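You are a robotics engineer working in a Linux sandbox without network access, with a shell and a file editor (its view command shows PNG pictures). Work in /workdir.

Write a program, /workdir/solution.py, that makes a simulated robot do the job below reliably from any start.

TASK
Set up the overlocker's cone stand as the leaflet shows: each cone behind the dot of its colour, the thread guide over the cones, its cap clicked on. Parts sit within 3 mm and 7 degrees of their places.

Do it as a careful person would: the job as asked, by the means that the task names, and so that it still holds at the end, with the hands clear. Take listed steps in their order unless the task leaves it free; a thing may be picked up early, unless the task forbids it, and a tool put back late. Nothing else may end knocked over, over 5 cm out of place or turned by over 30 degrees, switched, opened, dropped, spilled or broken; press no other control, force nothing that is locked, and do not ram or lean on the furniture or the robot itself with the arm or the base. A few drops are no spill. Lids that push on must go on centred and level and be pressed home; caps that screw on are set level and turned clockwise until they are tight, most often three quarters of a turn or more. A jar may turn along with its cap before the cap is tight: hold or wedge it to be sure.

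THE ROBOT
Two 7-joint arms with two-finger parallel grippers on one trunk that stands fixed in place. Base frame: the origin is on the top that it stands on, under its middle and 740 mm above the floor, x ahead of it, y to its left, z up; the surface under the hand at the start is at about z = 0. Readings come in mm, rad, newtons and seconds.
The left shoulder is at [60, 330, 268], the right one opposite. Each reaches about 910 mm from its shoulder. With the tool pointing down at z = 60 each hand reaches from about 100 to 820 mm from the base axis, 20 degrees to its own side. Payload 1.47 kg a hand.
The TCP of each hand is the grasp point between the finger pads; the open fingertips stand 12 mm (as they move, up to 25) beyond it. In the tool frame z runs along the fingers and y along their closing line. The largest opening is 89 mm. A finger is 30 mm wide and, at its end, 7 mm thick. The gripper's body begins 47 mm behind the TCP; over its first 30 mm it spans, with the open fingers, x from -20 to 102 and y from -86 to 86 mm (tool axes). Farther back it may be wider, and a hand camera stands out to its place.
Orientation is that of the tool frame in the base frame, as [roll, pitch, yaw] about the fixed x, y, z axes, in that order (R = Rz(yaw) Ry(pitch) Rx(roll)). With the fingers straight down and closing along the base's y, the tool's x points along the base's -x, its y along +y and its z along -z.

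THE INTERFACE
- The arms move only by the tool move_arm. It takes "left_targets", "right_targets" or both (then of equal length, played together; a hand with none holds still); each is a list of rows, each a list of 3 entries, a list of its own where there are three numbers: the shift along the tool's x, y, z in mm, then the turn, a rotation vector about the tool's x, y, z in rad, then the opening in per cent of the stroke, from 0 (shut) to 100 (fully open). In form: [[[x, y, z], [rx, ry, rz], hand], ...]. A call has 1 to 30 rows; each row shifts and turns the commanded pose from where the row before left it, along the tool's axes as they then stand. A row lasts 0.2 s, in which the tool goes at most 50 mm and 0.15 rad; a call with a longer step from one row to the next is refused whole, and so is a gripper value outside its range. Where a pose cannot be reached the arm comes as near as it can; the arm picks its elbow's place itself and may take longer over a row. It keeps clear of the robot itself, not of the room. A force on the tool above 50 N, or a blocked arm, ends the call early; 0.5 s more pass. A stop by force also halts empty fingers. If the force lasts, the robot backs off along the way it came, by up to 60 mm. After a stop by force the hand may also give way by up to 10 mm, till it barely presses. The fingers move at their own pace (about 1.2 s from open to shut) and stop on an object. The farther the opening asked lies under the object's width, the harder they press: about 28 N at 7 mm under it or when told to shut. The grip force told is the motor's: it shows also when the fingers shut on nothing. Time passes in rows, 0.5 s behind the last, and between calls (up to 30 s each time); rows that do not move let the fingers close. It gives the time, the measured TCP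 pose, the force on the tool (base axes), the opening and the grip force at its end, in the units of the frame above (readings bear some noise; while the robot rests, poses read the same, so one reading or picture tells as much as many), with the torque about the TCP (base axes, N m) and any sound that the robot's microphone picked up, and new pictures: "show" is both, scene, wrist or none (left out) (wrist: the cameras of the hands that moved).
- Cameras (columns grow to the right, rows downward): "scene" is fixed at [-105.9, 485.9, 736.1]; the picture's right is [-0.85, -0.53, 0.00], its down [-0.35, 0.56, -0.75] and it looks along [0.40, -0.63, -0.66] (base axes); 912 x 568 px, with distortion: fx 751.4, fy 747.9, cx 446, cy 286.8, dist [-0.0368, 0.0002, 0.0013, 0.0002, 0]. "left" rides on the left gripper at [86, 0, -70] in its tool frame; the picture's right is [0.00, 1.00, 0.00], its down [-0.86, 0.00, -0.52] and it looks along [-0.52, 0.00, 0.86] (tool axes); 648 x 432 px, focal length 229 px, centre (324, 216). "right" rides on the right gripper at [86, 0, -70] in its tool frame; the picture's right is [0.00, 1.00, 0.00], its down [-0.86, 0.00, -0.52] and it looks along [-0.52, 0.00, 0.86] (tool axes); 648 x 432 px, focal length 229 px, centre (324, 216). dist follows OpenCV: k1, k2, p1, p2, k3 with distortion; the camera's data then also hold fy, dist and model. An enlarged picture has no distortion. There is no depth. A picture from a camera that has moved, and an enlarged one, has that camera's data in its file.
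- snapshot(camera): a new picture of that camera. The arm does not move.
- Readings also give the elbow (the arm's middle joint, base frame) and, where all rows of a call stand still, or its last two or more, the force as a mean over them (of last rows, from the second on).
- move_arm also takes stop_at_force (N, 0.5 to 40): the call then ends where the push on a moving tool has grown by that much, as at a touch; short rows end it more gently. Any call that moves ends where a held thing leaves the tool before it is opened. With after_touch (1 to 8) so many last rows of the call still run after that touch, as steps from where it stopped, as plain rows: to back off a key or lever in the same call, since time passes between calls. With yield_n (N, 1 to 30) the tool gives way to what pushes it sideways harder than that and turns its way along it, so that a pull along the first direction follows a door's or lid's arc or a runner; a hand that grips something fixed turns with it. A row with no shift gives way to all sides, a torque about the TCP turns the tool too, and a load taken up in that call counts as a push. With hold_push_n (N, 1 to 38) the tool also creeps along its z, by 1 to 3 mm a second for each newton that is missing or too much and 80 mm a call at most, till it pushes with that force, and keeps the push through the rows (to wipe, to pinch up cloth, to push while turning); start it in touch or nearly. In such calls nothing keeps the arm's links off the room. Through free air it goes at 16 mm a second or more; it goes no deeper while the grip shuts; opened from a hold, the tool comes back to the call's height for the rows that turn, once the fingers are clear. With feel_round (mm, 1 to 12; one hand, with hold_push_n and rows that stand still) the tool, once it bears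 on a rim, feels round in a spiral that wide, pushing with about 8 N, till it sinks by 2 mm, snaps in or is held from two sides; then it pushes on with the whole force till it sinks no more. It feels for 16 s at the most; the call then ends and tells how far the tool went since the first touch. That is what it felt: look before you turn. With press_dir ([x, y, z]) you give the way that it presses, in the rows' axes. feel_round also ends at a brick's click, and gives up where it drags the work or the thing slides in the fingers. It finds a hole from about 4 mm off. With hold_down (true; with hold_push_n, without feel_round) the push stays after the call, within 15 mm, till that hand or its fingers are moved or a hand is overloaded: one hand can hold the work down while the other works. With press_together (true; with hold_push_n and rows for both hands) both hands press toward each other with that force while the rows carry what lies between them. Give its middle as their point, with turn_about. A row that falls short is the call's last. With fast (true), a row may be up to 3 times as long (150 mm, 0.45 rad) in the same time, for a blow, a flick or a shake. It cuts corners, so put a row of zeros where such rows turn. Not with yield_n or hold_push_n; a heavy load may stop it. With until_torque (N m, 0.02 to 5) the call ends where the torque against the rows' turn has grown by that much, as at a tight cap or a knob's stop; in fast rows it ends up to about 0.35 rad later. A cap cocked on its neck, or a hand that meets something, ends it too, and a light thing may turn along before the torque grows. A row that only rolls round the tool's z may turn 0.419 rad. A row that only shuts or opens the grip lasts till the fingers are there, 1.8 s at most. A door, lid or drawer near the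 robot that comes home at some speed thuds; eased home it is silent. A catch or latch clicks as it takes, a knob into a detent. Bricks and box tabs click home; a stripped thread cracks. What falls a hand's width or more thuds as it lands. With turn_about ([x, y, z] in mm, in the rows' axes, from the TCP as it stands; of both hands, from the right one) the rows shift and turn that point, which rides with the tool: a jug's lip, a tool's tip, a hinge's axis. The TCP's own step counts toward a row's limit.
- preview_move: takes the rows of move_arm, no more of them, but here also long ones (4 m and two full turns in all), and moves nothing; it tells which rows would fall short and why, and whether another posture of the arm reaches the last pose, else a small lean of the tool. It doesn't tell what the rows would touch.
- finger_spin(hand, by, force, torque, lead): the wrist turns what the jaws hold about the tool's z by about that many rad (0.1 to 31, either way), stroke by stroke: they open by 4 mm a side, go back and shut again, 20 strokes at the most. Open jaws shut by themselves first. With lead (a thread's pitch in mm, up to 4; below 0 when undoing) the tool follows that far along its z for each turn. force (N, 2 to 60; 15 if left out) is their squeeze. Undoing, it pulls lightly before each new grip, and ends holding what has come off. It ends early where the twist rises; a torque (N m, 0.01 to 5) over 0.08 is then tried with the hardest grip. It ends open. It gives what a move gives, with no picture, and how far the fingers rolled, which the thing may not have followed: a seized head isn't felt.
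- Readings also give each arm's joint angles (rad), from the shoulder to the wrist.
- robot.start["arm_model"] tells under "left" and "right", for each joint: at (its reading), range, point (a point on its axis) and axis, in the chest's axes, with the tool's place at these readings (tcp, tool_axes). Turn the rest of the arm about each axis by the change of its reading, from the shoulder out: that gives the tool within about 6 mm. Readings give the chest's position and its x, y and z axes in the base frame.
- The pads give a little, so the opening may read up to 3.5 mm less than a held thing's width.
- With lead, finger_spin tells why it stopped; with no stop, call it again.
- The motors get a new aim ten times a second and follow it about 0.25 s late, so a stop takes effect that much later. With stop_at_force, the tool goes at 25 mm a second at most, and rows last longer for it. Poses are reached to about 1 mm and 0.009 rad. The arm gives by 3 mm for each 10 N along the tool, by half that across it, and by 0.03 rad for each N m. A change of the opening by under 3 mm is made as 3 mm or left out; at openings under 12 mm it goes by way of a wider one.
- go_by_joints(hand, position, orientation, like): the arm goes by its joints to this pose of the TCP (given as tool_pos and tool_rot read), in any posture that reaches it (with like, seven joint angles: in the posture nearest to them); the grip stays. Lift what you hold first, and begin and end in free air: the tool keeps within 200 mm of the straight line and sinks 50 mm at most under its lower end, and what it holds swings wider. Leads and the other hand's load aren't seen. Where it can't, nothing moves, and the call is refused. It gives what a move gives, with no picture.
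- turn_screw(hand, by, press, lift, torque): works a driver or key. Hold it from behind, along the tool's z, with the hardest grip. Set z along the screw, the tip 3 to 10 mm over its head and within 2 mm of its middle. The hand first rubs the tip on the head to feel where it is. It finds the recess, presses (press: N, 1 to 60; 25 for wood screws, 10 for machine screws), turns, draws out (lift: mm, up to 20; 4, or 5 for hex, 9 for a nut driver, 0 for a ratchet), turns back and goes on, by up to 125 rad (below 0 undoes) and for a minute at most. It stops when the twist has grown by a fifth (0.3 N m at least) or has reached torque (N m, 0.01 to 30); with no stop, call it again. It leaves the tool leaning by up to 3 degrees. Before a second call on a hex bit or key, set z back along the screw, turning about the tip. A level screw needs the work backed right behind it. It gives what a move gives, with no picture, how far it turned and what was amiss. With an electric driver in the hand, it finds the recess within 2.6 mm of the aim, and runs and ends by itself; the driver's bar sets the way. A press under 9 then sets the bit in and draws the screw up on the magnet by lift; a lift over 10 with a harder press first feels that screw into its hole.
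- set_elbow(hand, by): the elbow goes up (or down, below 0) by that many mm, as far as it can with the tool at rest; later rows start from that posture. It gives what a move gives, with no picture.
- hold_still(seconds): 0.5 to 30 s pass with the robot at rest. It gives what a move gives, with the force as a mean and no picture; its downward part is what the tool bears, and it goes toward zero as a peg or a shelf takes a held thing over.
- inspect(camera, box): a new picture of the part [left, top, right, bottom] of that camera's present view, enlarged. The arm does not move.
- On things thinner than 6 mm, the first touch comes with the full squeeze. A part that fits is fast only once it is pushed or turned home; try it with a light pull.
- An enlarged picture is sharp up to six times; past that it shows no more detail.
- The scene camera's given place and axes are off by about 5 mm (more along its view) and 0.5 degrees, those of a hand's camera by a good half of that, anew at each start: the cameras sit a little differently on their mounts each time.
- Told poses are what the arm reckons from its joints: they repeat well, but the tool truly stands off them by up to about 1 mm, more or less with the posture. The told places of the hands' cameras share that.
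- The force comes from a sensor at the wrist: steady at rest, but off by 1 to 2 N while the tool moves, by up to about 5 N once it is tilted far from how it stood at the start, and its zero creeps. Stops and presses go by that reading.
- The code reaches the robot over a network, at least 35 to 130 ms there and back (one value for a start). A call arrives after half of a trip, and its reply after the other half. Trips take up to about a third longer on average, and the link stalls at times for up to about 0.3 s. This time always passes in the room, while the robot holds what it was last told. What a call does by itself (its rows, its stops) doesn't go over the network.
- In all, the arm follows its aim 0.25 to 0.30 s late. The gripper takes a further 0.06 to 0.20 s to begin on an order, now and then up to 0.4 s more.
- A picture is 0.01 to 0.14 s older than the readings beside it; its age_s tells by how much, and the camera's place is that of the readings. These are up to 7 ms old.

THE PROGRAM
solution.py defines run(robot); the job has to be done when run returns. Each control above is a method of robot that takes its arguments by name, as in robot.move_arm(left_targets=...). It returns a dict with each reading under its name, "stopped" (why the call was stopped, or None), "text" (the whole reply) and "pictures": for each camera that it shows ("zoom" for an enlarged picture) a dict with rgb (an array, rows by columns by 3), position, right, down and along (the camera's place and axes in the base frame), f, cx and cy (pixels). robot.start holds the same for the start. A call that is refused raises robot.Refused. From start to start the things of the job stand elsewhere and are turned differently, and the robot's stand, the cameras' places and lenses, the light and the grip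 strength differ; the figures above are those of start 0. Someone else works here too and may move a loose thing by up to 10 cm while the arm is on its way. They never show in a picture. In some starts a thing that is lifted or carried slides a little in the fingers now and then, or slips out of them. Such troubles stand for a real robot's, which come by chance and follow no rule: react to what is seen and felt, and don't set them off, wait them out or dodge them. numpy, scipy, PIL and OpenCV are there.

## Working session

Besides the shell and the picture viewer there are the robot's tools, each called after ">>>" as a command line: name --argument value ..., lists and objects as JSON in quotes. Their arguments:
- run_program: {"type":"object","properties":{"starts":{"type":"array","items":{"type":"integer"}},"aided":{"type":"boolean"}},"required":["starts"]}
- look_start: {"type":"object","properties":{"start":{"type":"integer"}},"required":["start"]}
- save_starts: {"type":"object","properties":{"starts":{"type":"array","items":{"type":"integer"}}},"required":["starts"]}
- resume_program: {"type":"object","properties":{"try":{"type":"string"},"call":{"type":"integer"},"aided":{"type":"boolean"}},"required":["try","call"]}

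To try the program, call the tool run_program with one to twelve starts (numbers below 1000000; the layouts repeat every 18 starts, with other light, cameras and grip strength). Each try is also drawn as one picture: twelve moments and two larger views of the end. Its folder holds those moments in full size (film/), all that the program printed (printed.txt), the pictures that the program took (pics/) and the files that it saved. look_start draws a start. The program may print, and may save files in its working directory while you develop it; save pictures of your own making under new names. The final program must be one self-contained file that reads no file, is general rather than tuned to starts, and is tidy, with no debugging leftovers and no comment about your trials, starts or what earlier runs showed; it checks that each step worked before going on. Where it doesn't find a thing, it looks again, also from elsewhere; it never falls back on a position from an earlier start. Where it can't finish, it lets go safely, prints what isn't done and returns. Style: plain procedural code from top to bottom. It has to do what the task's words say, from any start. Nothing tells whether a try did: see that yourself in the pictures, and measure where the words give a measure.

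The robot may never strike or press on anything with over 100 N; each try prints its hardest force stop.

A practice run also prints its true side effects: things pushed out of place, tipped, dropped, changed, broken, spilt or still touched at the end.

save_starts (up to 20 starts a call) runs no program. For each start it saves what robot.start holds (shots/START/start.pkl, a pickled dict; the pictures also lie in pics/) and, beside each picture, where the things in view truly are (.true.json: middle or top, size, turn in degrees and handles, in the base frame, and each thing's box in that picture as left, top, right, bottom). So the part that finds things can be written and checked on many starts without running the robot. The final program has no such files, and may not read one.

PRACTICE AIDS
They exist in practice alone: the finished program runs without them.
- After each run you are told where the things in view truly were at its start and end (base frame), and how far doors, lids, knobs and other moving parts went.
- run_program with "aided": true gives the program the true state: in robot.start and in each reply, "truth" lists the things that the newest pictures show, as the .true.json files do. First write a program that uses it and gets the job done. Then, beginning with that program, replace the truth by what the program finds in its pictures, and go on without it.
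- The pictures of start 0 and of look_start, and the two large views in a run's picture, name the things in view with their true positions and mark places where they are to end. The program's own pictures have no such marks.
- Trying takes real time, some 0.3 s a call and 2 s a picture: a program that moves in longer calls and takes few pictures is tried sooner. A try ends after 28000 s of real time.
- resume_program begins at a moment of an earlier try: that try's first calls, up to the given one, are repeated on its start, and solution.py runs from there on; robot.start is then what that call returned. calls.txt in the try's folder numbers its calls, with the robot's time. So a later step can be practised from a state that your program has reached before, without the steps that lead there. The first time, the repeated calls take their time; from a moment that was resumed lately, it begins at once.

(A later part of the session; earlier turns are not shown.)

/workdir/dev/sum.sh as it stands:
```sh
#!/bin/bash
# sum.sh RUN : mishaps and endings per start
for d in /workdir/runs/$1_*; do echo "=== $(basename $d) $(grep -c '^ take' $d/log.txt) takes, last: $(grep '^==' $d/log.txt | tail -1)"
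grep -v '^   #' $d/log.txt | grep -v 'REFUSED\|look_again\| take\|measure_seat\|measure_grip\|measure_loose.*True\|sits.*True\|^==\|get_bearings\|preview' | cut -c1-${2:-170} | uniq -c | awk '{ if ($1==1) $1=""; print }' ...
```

>>> run_program --starts '[142,143,144,145,146,147,148,149]' --aided true

```text
start 142: the program ran to its end; ended at 739 s after 511 calls; force stops 0; side effects: none; picture: runs/032_start142/film.png
truly, at the start (base frame, mm): spool pin middle [232.0, 323.0, 59.0], turned -90.0 degrees; felt cushion middle [266.0, -258.0, 14.0], turned -168.0 degrees; cone holder middle [443.0, -216.0, 28.0], turned 165.0 degrees; yellow overlock cone middle [408.0, 208.0, 65.0], turned -176.0 degrees; spool pin middle [232.0, 271.0, 59.0], turned -90.0 degrees; felt cushion middle [210.0, -349.0, 14.0], turned 140.0 degrees; cone holder middle [324.0, -461.0, 28.0], turned -2.0 degrees; green overlock cone middle [308.0, 308.0, 65.0], turned -2.0 degrees; spool pin middle [232.0, 219.0, 59.0], turned -90.0 degrees; cone holder middle [427.0, -283.0, 28.0], turned 96.0 degrees; blue overlock cone middle [402.0, 301.0, 65.0], turned -84.0 degrees; spool pin middle [232.0, 167.0, 59.0], turned -90.0 degrees; felt cushion middle [332.0, -353.0, 14.0], turned -90.0 degrees; cone holder middle [461.0, -380.0, 28.0], turned 44.0 degrees; red overlock cone middle [322.0, 195.0, 65.0], turned -90.0 degrees; thick mast middle [407.0, 115.0, 92.0], turned -90.0 degrees
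truly, at the end (base frame, mm): spool pin middle [257.0, 65.0, 63.0], turned -134.0 degrees; felt cushion middle [257.0, -164.0, 36.0], turned -161.0 degrees; cone holder middle [257.0, -87.0, 60.0], turned 125.0 degrees; yellow overlock cone middle [408.0, 208.0, 65.0], turned -176.0 degrees; spool pin middle [257.0, -11.0, 63.0], turned 139.0 degrees; felt cushion middle [257.0, -88.0, 36.0], turned -42.0 degrees; cone holder middle [362.0, 13.0, 28.0], turned 25.0 degrees; green overlock cone middle [308.0, 308.0, 65.0], turned -2.0 degrees; spool pin middle [257.0, -87.0, 63.0], turned -99.0 degrees; felt cushion middle [257.0, -11.0, 36.0], turned 78.0 degrees; cone holder middle [257.0, -11.0, 60.0], turned 136.0 degrees; blue overlock cone middle [402.0, 301.0, 65.0], turned -84.0 degrees; spool pin middle [257.0, -164.0, 63.0], turned -120.0 degrees; felt cushion middle [257.0, 65.0, 36.0], turned -62.0 degrees; cone holder middle [257.0, 65.0, 60.0], turned -147.0 degrees; red overlock cone middle [322.0, 195.0, 65.0], turned -90.0 degrees

start 143: the program ran to its end; ended at 852 s after 647 calls; force stops 0; side effects: cs holder2 is still touched; picture: runs/032_start143/film.png
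truly, at the start (base frame, mm): spool pin middle [232.0, 173.0, 59.0], turned -90.0 degrees; felt cushion middle [184.0, -417.0, 12.0], turned 154.0 degrees; cone holder middle [332.0, -415.0, 28.0], turned -90.0 degrees; yellow overlock cone middle [422.0, 45.0, 65.0], turned -90.0 degrees; spool pin middle [232.0, 121.0, 59.0], turned -90.0 degrees; felt cushion middle [120.0, -595.0, 5.0], turned 39.0 degrees; cone holder middle [332.0, -591.0, 28.0], turned -90.0 degrees; green overlock cone middle [322.0, 162.0, 65.0], turned 32.0 degrees; spool pin middle [232.0, 69.0, 59.0], turned -90.0 degrees; felt cushion middle [247.0, -549.0, 14.0], turned 142.0 degrees; cone holder middle [395.0, -437.0, 28.0], turned -179.0 degrees; blue overlock cone middle [422.0, 145.0, 65.0], turned -90.0 degrees; spool pin middle [232.0, 17.0, 59.0], turned -90.0 degrees; felt cushion middle [332.0, -503.0, 14.0], turned -90.0 degrees; cone holder middle [482.0, -511.0, 26.0], turned 57.0 degrees; red overlock cone middle [331.0, 64.0, 65.0], turned 26.0 degrees
truly, at the end (base frame, mm): spool pin middle [258.0, -85.0, 63.0], turned 179.0 degrees; felt cushion middle [257.0, -314.0, 36.0], turned 103.0 degrees; cone holder middle [332.0, -415.0, 28.0], turned -90.0 degrees; yellow overlock cone middle [422.0, 45.0, 65.0], turned -90.0 degrees; spool pin middle [258.0, -161.0, 63.0], turned -90.0 degrees; felt cushion middle [257.0, -238.0, 36.0], turned -151.0 degrees; cone holder middle [259.0, -86.0, 60.0], turned 22.0 degrees; green overlock cone middle [322.0, 162.0, 65.0], turned 32.0 degrees; spool pin middle [258.0, -237.0, 63.0], turned -120.0 degrees; felt cushion middle [259.0, -85.0, 36.0], turned 28.0 degrees; cone holder middle [258.0, -85.0, 248.0], turned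 20.0 degrees; blue overlock cone middle [422.0, 145.0, 65.0], turned -90.0 degrees; spool pin middle [257.0, -313.0, 63.0], turned -110.0 degrees; felt cushion middle [258.0, -161.0, 36.0], turned -19.0 degrees; cone holder middle [483.0, -511.0, 25.0], turned 56.0 degrees; red overlock cone middle [331.0, 64.0, 65.0], turned 26.0 degrees

start 144: the program ran to its end; ended at 789 s after 582 calls; force stops 0; side effects: none; picture: runs/032_start144/film.png
truly, at the start (base frame, mm): spool pin middle [182.0, 173.0, 59.0], turned -90.0 degrees; felt cushion middle [29.0, -429.0, 5.0], turned -20.0 degrees; cone holder middle [282.0, -415.0, 28.0], turned -90.0 degrees; yellow overlock cone middle [372.0, 45.0, 65.0], turned -90.0 degrees; spool pin middle [182.0, 121.0, 59.0], turned -90.0 degrees; cone holder middle [327.0, -611.0, 28.0], turned -95.0 degrees; green overlock cone middle [272.0, 145.0, 65.0], turned -90.0 degrees; spool pin middle [182.0, 69.0, 59.0], turned -90.0 degrees; felt cushion middle [235.0, -604.0, 14.0], turned -71.0 degrees; cone holder middle [353.0, -419.0, 28.0], turned -76.0 degrees; blue overlock cone middle [372.0, 145.0, 65.0], turned -90.0 degrees; spool pin middle [182.0, 17.0, 59.0], turned -90.0 degrees; felt cushion middle [282.0, -503.0, 14.0], turned -90.0 degrees; cone holder middle [350.0, -526.0, 28.0], turned -109.0 degrees; red overlock cone middle [272.0, 45.0, 65.0], turned -90.0 degrees; thick mast middle [357.0, -35.0, 92.0], turned -90.0 degrees
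truly, at the end (base frame, mm): spool pin middle [207.0, -86.0, 63.0], turned -165.0 degrees; felt cushion middle [206.0, -314.0, 36.0], turned -80.0 degrees; cone holder middle [207.0, -161.0, 60.0], turned -40.0 degrees; yellow overlock cone middle [372.0, 45.0, 65.0], turned -90.0 degrees; spool pin middle [207.0, -162.0, 63.0], turned -110.0 degrees; felt cushion middle [207.0, -161.0, 36.0], turned 162.0 degrees; cone holder middle [208.0, -236.0, 60.0], turned -35.0 degrees; green overlock cone middle [272.0, 145.0, 65.0], turned -90.0 degrees; spool pin middle [208.0, -237.0, 63.0], turned -100.0 degrees; felt cushion middle [207.0, -238.0, 36.0], turned -161.0 degrees; cone holder middle [438.0, -413.0, 19.0], turned -178.0 degrees; blue overlock cone middle [372.0, 145.0, 65.0], turned -90.0 degrees; spool pin middle [207.0, -314.0, 63.0], turned 50.0 degrees; felt cushion middle [207.0, -86.0, 36.0], turned 80.0 degrees; cone holder middle [207.0, -85.0, 60.0], turned 50.0 degrees; red overlock cone middle [272.0, 45.0, 65.0], turned -90.0 degrees

start 145: the program ran to its end; ended at 1076 s after 755 calls; force stops 0; side effects: cs cap is still touched; picture: runs/032_start145/film.png
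truly, at the start (base frame, mm): spool pin middle [182.0, 173.0, 59.0], turned -90.0 degrees; felt cushion middle [170.0, -639.0, 12.0], turned 140.0 degrees; cone holder middle [282.0, -415.0, 28.0], turned -90.0 degrees; yellow overlock cone middle [372.0, 45.0, 65.0], turned -90.0 degrees; spool pin middle [182.0, 121.0, 59.0], turned -90.0 degrees; felt cushion middle [190.0, -503.0, 14.0], turned -90.0 degrees; cone holder middle [276.0, -621.0, 28.0], turned -75.0 degrees; green overlock cone middle [272.0, 145.0, 65.0], turned -90.0 degrees; spool pin middle [182.0, 69.0, 59.0], turned -90.0 degrees; cone holder middle [390.0, -382.0, 28.0], turned -23.0 degrees; blue overlock cone middle [383.0, 143.0, 65.0], turned -63.0 degrees; spool pin middle [182.0, 17.0, 59.0], turned -90.0 degrees; felt cushion middle [314.0, -515.0, 14.0], turned 109.0 degrees; cone holder middle [414.0, -514.0, 28.0], turned -49.0 degrees; red overlock cone middle [272.0, 45.0, 65.0], turned -90.0 degrees; thick mast middle [357.0, -35.0, 92.0], turned -90.0 degrees
truly, at the end (base frame, mm): spool pin middle [207.0, -86.0, 63.0], turned -158.0 degrees; felt cushion middle [207.0, -238.0, 36.0], turned -32.0 degrees; yellow overlock cone middle [208.0, -85.0, 97.0], turned -80.0 degrees; spool pin middle [207.0, -162.0, 63.0], turned -112.0 degrees; felt cushion middle [207.0, -162.0, 36.0], turned -144.0 degrees; green overlock cone middle [208.0, -163.0, 97.0], turned -120.0 degrees; felt cushion middle [207.0, -314.0, 36.0], turned -24.0 degrees; blue overlock cone middle [208.0, -238.0, 97.0], turned -141.0 degrees; felt cushion middle [207.0, -86.0, 36.0], turned -16.0 degrees; red overlock cone middle [208.0, -313.0, 97.0], turned -160.0 degrees; thick mast middle [256.0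, -200.0, 100.0], turned 180.0 degrees; thin mast middle [253.0, -199.0, 212.0], turned -90.0 degrees; thread guide middle [228.0, -199.0, 249.0], turned -90.0 degrees; mast cap middle [388.0, -658.0, 12.0], turned 175.0 degrees

start 146: the program ran to its end; ended at 848 s after 637 calls; force stops 0; side effects: cs mast is still touched; picture: runs/032_start146/film.png
truly, at the start (base frame, mm): spool pin middle [232.0, 323.0, 59.0], turned -90.0 degrees; felt cushion middle [201.0, -264.0, 14.0], turned -123.0 degrees; cone holder middle [332.0, -265.0, 28.0], turned -90.0 degrees; yellow overlock cone middle [422.0, 195.0, 65.0], turned -90.0 degrees; spool pin middle [232.0, 271.0, 59.0], turned -90.0 degrees; felt cushion middle [72.0, -427.0, 5.0], turned -59.0 degrees; cone holder middle [347.0, -450.0, 28.0], turned 148.0 degrees; green overlock cone middle [307.0, 289.0, 65.0], turned -173.0 degrees; spool pin middle [232.0, 219.0, 59.0], turned -90.0 degrees; felt cushion middle [260.0, -462.0, 14.0], turned 77.0 degrees; cone holder middle [401.0, -283.0, 28.0], turned -123.0 degrees; blue overlock cone middle [422.0, 295.0, 65.0], turned -90.0 degrees; spool pin middle [232.0, 167.0, 59.0], turned -90.0 degrees; felt cushion middle [332.0, -353.0, 14.0], turned -90.0 degrees; cone holder middle [468.0, -299.0, 28.0], turned 89.0 degrees; red overlock cone middle [322.0, 195.0, 65.0], turned -90.0 degrees
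truly, at the end (base frame, mm): felt cushion middle [257.0, -87.0, 36.0], turned -179.0 degrees; yellow overlock cone middle [258.0, 66.0, 97.0], turned -110.0 degrees; green overlock cone middle [258.0, -11.0, 97.0], turned 147.0 degrees; felt cushion middle [258.0, -12.0, 36.0], turned 29.0 degrees; blue overlock cone middle [257.0, -87.0, 97.0], turned -81.0 degrees; felt cushion middle [258.0, 64.0, 36.0], turned -63.0 degrees; red overlock cone middle [258.0, -163.0, 97.0], turned -120.0 degrees; thick mast middle [439.0, -8.0, 27.0], turned -59.0 degrees; thin mast middle [357.0, -205.0, 66.0], turned -90.0 degrees; thread guide middle [415.0, -50.0, 28.0], turned -90.0 degrees; mast cap middle [424.0, -441.0, 19.0], turned -90.0 degrees; cone stand kit board middle [332.0, -50.0, 20.0], turned -90.0 degrees; cone stand base middle [266.0, -50.0, 29.0], turned -90.0 degrees; cone stand leaflet middle [612.0, -123.0, 133.0], turned -90.0 degrees

start 147: the program ran to its end; ended at 665 s after 506 calls; force stops 0; side effects: none; picture: runs/032_start147/film.png
truly, at the start (base frame, mm): spool pin middle [232.0, 173.0, 59.0], turned -90.0 degrees; felt cushion middle [253.0, -477.0, 14.0], turned -4.0 degrees; cone holder middle [326.0, -431.0, 28.0], turned -76.0 degrees; yellow overlock cone middle [422.0, 45.0, 65.0], turned -90.0 degrees; spool pin middle [232.0, 121.0, 59.0], turned -90.0 degrees; felt cushion middle [126.0, -497.0, 5.0], turned -77.0 degrees; cone holder middle [332.0, -591.0, 28.0], turned -90.0 degrees; green overlock cone middle [322.0, 145.0, 65.0], turned -90.0 degrees; spool pin middle [232.0, 69.0, 59.0], turned -90.0 degrees; felt cushion middle [109.0, -624.0, 5.0], turned 19.0 degrees; cone holder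 middle [404.0, -428.0, 28.0], turned 45.0 degrees; blue overlock cone middle [422.0, 145.0, 65.0], turned -90.0 degrees; spool pin middle [232.0, 17.0, 59.0], turned -90.0 degrees; felt cushion middle [332.0, -503.0, 14.0], turned -90.0 degrees; cone holder middle [400.0, -528.0, 28.0], turned -68.0 degrees; red overlock cone middle [322.0, 45.0, 65.0], turned -90.0 degrees
truly, at the end (base frame, mm): spool pin middle [257.0, -86.0, 63.0], turned -180.0 degrees; felt cushion middle [256.0, -314.0, 36.0], turned 64.0 degrees; cone holder middle [256.0, -238.0, 60.0], turned -46.0 degrees; yellow overlock cone middle [422.0, 45.0, 65.0], turned -90.0 degrees; spool pin middle [257.0, -161.0, 63.0], turned -97.0 degrees; felt cushion middle [257.0, -238.0, 36.0], turned 122.0 degrees; cone holder middle [257.0, -161.0, 60.0], turned 40.0 degrees; green overlock cone middle [322.0, 145.0, 65.0], turned -90.0 degrees; spool pin middle [257.0, -238.0, 63.0], turned 120.0 degrees; felt cushion middle [257.0, -85.0, 36.0], turned -149.0 degrees; cone holder middle [315.0, -351.0, 27.0], turned 39.0 degrees; blue overlock cone middle [422.0, 145.0, 65.0], turned -90.0 degrees; spool pin middle [257.0, -314.0, 63.0], turned -118.0 degrees; felt cushion middle [257.0, -162.0, 36.0], turned -80.0 degrees; cone holder middle [257.0, -86.0, 60.0], turned -18.0 degrees; red overlock cone middle [322.0, 45.0, 65.0], turned -90.0 degrees

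start 148: the program ran to its end; ended at 451 s after 316 calls; force stops 0; side effects: cs holder1 is still touched; picture: runs/032_start148/film.png
truly, at the start (base frame, mm): spool pin middle [232.0, 173.0, 59.0], turned -90.0 degrees; felt cushion middle [235.0, -445.0, 14.0], turned 105.0 degrees; cone holder middle [329.0, -436.0, 28.0], turned 113.0 degrees; yellow overlock cone middle [422.0, 45.0, 65.0], turned -90.0 degrees; spool pin middle [232.0, 121.0, 59.0], turned -90.0 degrees; felt cushion middle [109.0, -513.0, 5.0], turned -170.0 degrees; cone holder middle [371.0, -597.0, 28.0], turned -26.0 degrees; green overlock cone middle [322.0, 145.0, 65.0], turned -90.0 degrees; spool pin middle [232.0, 69.0, 59.0], turned -90.0 degrees; felt cushion middle [251.0, -528.0, 14.0], turned -153.0 degrees; cone holder middle [406.0, -438.0, 28.0], turned -163.0 degrees; blue overlock cone middle [422.0, 145.0, 65.0], turned -90.0 degrees; spool pin middle [232.0, 17.0, 59.0], turned -90.0 degrees; felt cushion middle [346.0, -510.0, 14.0], turned 15.0 degrees; cone holder middle [484.0, -617.0, 25.0], turned -88.0 degrees; red overlock cone middle [322.0, 45.0, 65.0], turned -90.0 degrees
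truly, at the end (base frame, mm): spool pin middle [257.0, -86.0, 63.0], turned -90.0 degrees; felt cushion middle [257.0, -314.0, 36.0], turned -123.0 degrees; cone holder middle [329.0, -436.0, 28.0], turned 113.0 degrees; yellow overlock cone middle [422.0, 45.0, 65.0], turned -90.0 degrees; spool pin middle [257.0, -162.0, 63.0], turned -100.0 degrees; felt cushion middle [258.0, -238.0, 36.0], turned -140.0 degrees; cone holder middle [345.0, -95.0, 27.0], turned 87.0 degrees; green overlock cone middle [322.0, 145.0, 65.0], turned -90.0 degrees; spool pin middle [257.0, -238.0, 63.0], turned 120.0 degrees; felt cushion middle [257.0, -86.0, 36.0], turned -3.0 degrees; cone holder middle [406.0, -438.0, 28.0], turned -163.0 degrees; blue overlock cone middle [422.0, 145.0, 65.0], turned -90.0 degrees; spool pin middle [257.0, -314.0, 63.0], turned -120.0 degrees; felt cushion middle [256.0, -162.0, 36.0], turned 75.0 degrees; red overlock cone middle [322.0, 45.0, 65.0], turned -90.0 degrees; thick mast middle [407.0, -35.0, 92.0], turned -90.0 degrees

start 149: the program ran to its end; ended at 553 s after 397 calls; force stops 0; side effects: cs holder2 is still touched; picture: runs/032_start149/film.png
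truly, at the start (base frame, mm): spool pin middle [232.0, 173.0, 59.0], turned -90.0 degrees; felt cushion middle [115.0, -434.0, 5.0], turned 23.0 degrees; cone holder middle [312.0, -435.0, 28.0], turned 71.0 degrees; yellow overlock cone middle [408.0, 34.0, 65.0], turned -123.0 degrees; spool pin middle [232.0, 121.0, 59.0], turned -90.0 degrees; felt cushion middle [239.0, -612.0, 14.0], turned 158.0 degrees; cone holder middle [332.0, -591.0, 28.0], turned -90.0 degrees; green overlock cone middle [322.0, 145.0, 65.0], turned -90.0 degrees; spool pin middle [232.0, 69.0, 59.0], turned -90.0 degrees; felt cushion middle [37.0, -570.0, 5.0], turned 167.0 degrees; cone holder middle [424.0, -391.0, 28.0], turned 176.0 degrees; blue overlock cone middle [437.0, 136.0, 65.0], turned 14.0 degrees; spool pin middle [232.0, 17.0, 59.0], turned -90.0 degrees; felt cushion middle [350.0, -523.0, 14.0], turned -77.0 degrees; cone holder middle [415.0, -639.0, 26.0], turned 83.0 degrees; red overlock cone middle [322.0, 45.0, 65.0], turned -90.0 degrees
truly, at the end (base frame, mm): spool pin middle [257.0, -86.0, 63.0], turned -90.0 degrees; felt cushion middle [257.0, -314.0, 36.0], turned -179.0 degrees; cone holder middle [258.0, -163.0, 60.0], turned 111.0 degrees; spool pin middle [258.0, -162.0, 63.0], turned -99.0 degrees; felt cushion middle [257.0, -86.0, 36.0], turned -92.0 degrees; cone holder middle [257.0, -87.0, 60.0], turned 30.0 degrees; green overlock cone middle [322.0, 145.0, 65.0], turned -90.0 degrees; spool pin middle [257.0, -238.0, 63.0], turned 119.0 degrees; felt cushion middle [257.0, -238.0, 36.0], turned -172.0 degrees; cone holder middle [318.0, -273.0, 28.0], turned 84.0 degrees; spool pin middle [257.0, -314.0, 63.0], turned -119.0 degrees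; felt cushion middle [258.0, -161.0, 36.0], turned -32.0 degrees; cone holder middle [415.0, -639.0, 26.0], turned 82.0 degrees; red overlock cone middle [322.0, 45.0, 65.0], turned -90.0 degrees; thin mast middle [357.0, -355.0, 66.0], turned -90.0 degrees; thread guide middle [416.0, -199.0, 28.0], turned -89.0 degrees
```

```bash
cd /workdir && dev/sum.sh 032 170 26 | grep -v '^ *File\|^ *\^\|Traceback\|^     '
```

```text
=== 032_start142 13 takes, last: == holder 0 real 897 cpu 71
 INJECTED DROP ('holder', 0) seat [262.5 65.9 251.5]
 holder 4: it slipped out of the fingers
 v044 look_around [2s] +holder(361,13,28) L3.14 s0.63 TRUE (443, -216, 28)/0 (362, 13, 28)/180 (427, -283, 28)/0 (461, -380, 28)/0
 v060 survey [3s] +holder(362,14,45) L1.69 s0.40 TRUE (362, 13, 28)/180
 v063 survey [3s] +holder(362,13,28) L3.14 s0.31 TRUE (362, 13, 28)/180
 v064 survey [2s] +holder(362,12,28) L3.14 s0.56 TRUE (362, 13, 28)/180
 v065 survey [2s] +holder(362,12,28) L3.14 s0.37 TRUE (362, 13, 28)/180
 Not done: holder 1, cone 1, cone 2, cone 3, cone 4, thick mast 1, thin mast 1, guide 1, cap 1
=== 032_start143 14 takes, last: == holder 3 real 775 cpu 63
 felt 4: the fingers met something on the way down
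 v024 look_around [7s] -felt(121,-586,5) s0.70 +felt(130,-520,5) s0.56 TRUE (184, -417, 12)/16 (130, -520, 5)/0 (247, -549, 14)/0 (332, -503, 14)/0
 INJECTED DROP ('holder', 0) seat [254.4 -82.9 250.7]
 holder 4: it slipped out of the fingers
 v050 look_around [1s] TRUE (332, -415, 28)/0 (258, -86, 60)/0 (395, -437, 28)/0 (482, -511, 25)/22
 try: _run(_Spy(robot))
 ~~~~^^^^^^^^^^^^^
 while to_do and fit_part(job, *to_do[0]):
 ~~~~~~~~^^^^^^^^^^^^^^^^
 print('==',kind,slot,'real %.0f cpu %.0f'%(time.time()-_T0,time.process_time())); return _fit(job,kind,slot)
 ~~~~^^^^^^^^^^^^^^^
 if not advance(job, slot):
 ~~~~~~~^^^^^^^^^^^
 if job.now['time']-_TP[0]>LIMIT: raise RuntimeError('DEV TIME LIMIT')
 RuntimeError: DEV TIME LIMIT

=== 032_start144 14 takes, last: == holder 0 real 919 cpu 84
 felt 4: the fingers did not close on it as they should
 v024 look_around [12s] -felt(235,-604,14) s0.63 +felt(39,-582,5) s0.70 +felt(279,-567,14) s0.49 TRUE (29, -429, 5)/0 (39, -582, 5)/0 (279, -568, 14)/0 (282, -503, 14)/0
 INJECTED DROP ('holder', 3) way [ 186.6 -300.2 271.3]
 holder 1: it slipped out of the fingers
 v065 look_around [1s] +holder(437,-412,19) L1.70 s0.63 TRUE (438, -413, 19)/97
 v066 survey [2s] +holder(438,-413,19) L1.70 s0.44 TRUE (438, -413, 19)/97
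 v067 survey [2s] +holder(438,-413,19) L1.69 s0.35 TRUE (438, -413, 19)/97
 v068 survey [2s] +holder(437,-412,19) L1.69 s0.63 TRUE (438, -413, 19)/97
 v069 survey [2s] +holder(437,-412,19) L1.67 s0.47 TRUE (438, -413, 19)/97
 Not done: holder 1, cone 1, cone 2, cone 3, cone 4, thick mast 1, thin mast 1, guide 1, cap 1
=== 032_start145 26 takes, last: == cap 0 real 1460 cpu 103
 INJECTED DROP ('holder', 0) way [ 273.5 -617.8 272.2]
 holder 4: it slipped out of the fingers
 v044 look_around [1s] +holder(275,-619,28) s0.56 TRUE (282, -415, 28)/0 (275, -619, 28)/0 (390, -382, 28)/0 (414, -514, 28)/0
 holder 4: it slipped out of the fingers
 v047 look_around [1s] +holder(350,-536,28) s0.57 TRUE (282, -415, 28)/0 (349, -537, 28)/0 (390, -382, 28)/0 (414, -514, 28)/0
 INJECTED DROP ('cone', 1) way [ 376.3 -392.6 333.3]
 cone 2: it slipped out of the fingers
 v082 look_around [7s] +cone/b(386,-396,60) s0.61 TRUE (385, -396, 65)/0
 try: _run(_Spy(robot))
 ~~~~^^^^^^^^^^^^^
 while to_do and fit_part(job, *to_do[0]):
 ~~~~~~~~^^^^^^^^^^^^^^^^
 print('==',kind,slot,'real %.0f cpu %.0f'%(time.time()-_T0,time.process_time())); return _fit(job,kind,slot)
 ~~~~^^^^^^^^^^^^^^^
 if not advance(job, slot):
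 ~~~~~~~^^^^^^^^^^^
 return _adv(job,slot)
 ~~~~^^^^^^^^^^^
 return _take(job,plan)
=== 032_start146 21 takes, last: == thick mast 0 real 1181 cpu 75
 INJECTED DROP ('holder', 0) way [ 377.1 -173.3 272.1]
 holder 4: it slipped out of the fingers
 v047 look_around [1s] +holder(412,-242,28) s0.69 TRUE (332, -265, 28)/0 (412, -242, 28)/0 (401, -283, 28)/0 (468, -299, 28)/0
 INJECTED DROP ('cone', 1) seat [243.9 -90.3 313.1]
 cone 2: it slipped out of the fingers
 v079 look_around [1s] +cone/b(256,-86,92) s0.64 TRUE (257, -87, 97)/0
 INJECTED DROP ('thick mast', 0) seat [298.7 -54.9 355.5]
 thick mast 1: it slipped out of the fingers
 v096 look_around [5s] +thick mast(427,-15,30) L1.76 s0.83
 v099 survey [6s] +thick mast(427,-19,29) L1.78 s0.58
 try: _run(_Spy(robot))
 ~~~~^^^^^^^^^^^^^
 while to_do and fit_part(job, *to_do[0]):
 ~~~~~~~~^^^^^^^^^^^^^^^^
 print('==',kind,slot,'real %.0f cpu %.0f'%(time.time()-_T0,time.process_time())); return _fit(job,kind,slot)
 ~~~~^^^^^^^^^^^^^^^
 if not advance(job, slot):
 ~~~~~~~^^^^^^^^^^^
 return _adv(job,slot)
=== 032_start147 12 takes, last: == holder 0 real 818 cpu 65
 INJECTED DROP ('holder', 3) seat [ 267.3 -319.6 250.7]
 holder 1: it slipped out of the fingers
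 v059 look_around [3s] +holder(315,-350,27) L1.68 s0.62 TRUE (315, -351, 27)/97
 v060 survey [4s] +holder(315,-351,28) L1.66 s0.44 TRUE (315, -351, 27)/97
 v061 survey [4s] +holder(316,-351,30) L0.12 s0.41 TRUE (315, -351, 27)/97
 v062 survey [2s] +holder(314,-350,27) L1.69 s0.54 TRUE (315, -351, 27)/97
 v063 survey [4s] +holder(314,-351,28) L1.66 s0.45 TRUE (315, -351, 27)/97
 Not done: holder 1, cone 1, cone 2, cone 3, cone 4, thick mast 1, thin mast 1, guide 1, cap 1
=== 032_start148 10 takes, last: == holder 3 real 698 cpu 53
 INJECTED DROP ('holder', 0) seat [274.6 -85.4 251.6]
 holder 4: it slipped out of the fingers
 v044 look_around [1s] +holder(346,-95,27) L1.70 s0.66 TRUE (329, -436, 28)/0 (345, -95, 28)/97 (406, -438, 28)/0 (484, -617, 25)/20
 try: _run(_Spy(robot))
 ~~~~^^^^^^^^^^^^^
 while to_do and fit_part(job, *to_do[0]):
 ~~~~~~~~^^^^^^^^^^^^^^^^
 print('==',kind,slot,'real %.0f cpu %.0f'%(time.time()-_T0,time.process_time())); return _fit(job,kind,slot)
 ~~~~^^^^^^^^^^^^^^^
 if not advance(job, slot):
 ~~~~~~~^^^^^^^^^^^
 return _adv(job,slot)
 ~~~~^^^^^^^^^^^
 return _take(job,plan)
 job.refuted += [item] * is_at_home(job, item)
 ~~~~~~~^~~~~~~~~~~~~~~~~~~~~~~
 TypeError: can't multiply sequence by non-int of type 'numpy.bool'

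=== 032_start149 13 takes, last: == holder 1 real 777 cpu 58
 INJECTED DROP ('holder', 2) way [ 276.3 -242.4 271.4]
 holder 2: it slipped out of the fingers
 v057 look_around [1s] +holder(317,-273,27) L1.69 s0.63 TRUE (318, -272, 28)/97 (415, -639, 26)/24
 try: _run(_Spy(robot))
 ~~~~^^^^^^^^^^^^^
 while to_do and fit_part(job, *to_do[0]):
 ~~~~~~~~^^^^^^^^^^^^^^^^
 print('==',kind,slot,'real %.0f cpu %.0f'%(time.time()-_T0,time.process_time())); return _fit(job,kind,slot)
 ~~~~^^^^^^^^^^^^^^^
 if not advance(job, slot):
 ~~~~~~~^^^^^^^^^^^
 return _adv(job,slot)
 ~~~~^^^^^^^^^^^
 return _take(job,plan)
 job.refuted += [item] * is_at_home(job, item)
 ~~~~~~~^~~~~~~~~~~~~~~~~~~~~~~
 TypeError: can't multiply sequence by non-int of type 'numpy.bool'
```

```bash
cd /workdir && wc -l src/*.py && cat build.sh
```

```text
  209 src/a_parts.py
  230 src/b_motion.py
  187 src/c1_fit.py
  379 src/c2_find.py
  283 src/c3_look.py
  242 src/d_plan.py
  346 src/e_job.py
   62 src/z_dev.py
   46 src/z_rec.py
 1984 total
#!/bin/bash
cd /workdir/src
MAIN="a_parts.py b_motion.py c1_fit.py c2_find.py c3_look.py d_plan.py e_job.py"
case $1 in
 dev) cat $MAIN z_rec.py z_dev.py > ../solution.py; [ -n "$2" ] && echo "$2" >> ../solution.py;;
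 final) cat $MAIN > ../solution.py;;
esac
python3 -m py_compile ../solution.py && wc -l ../solution.py
```

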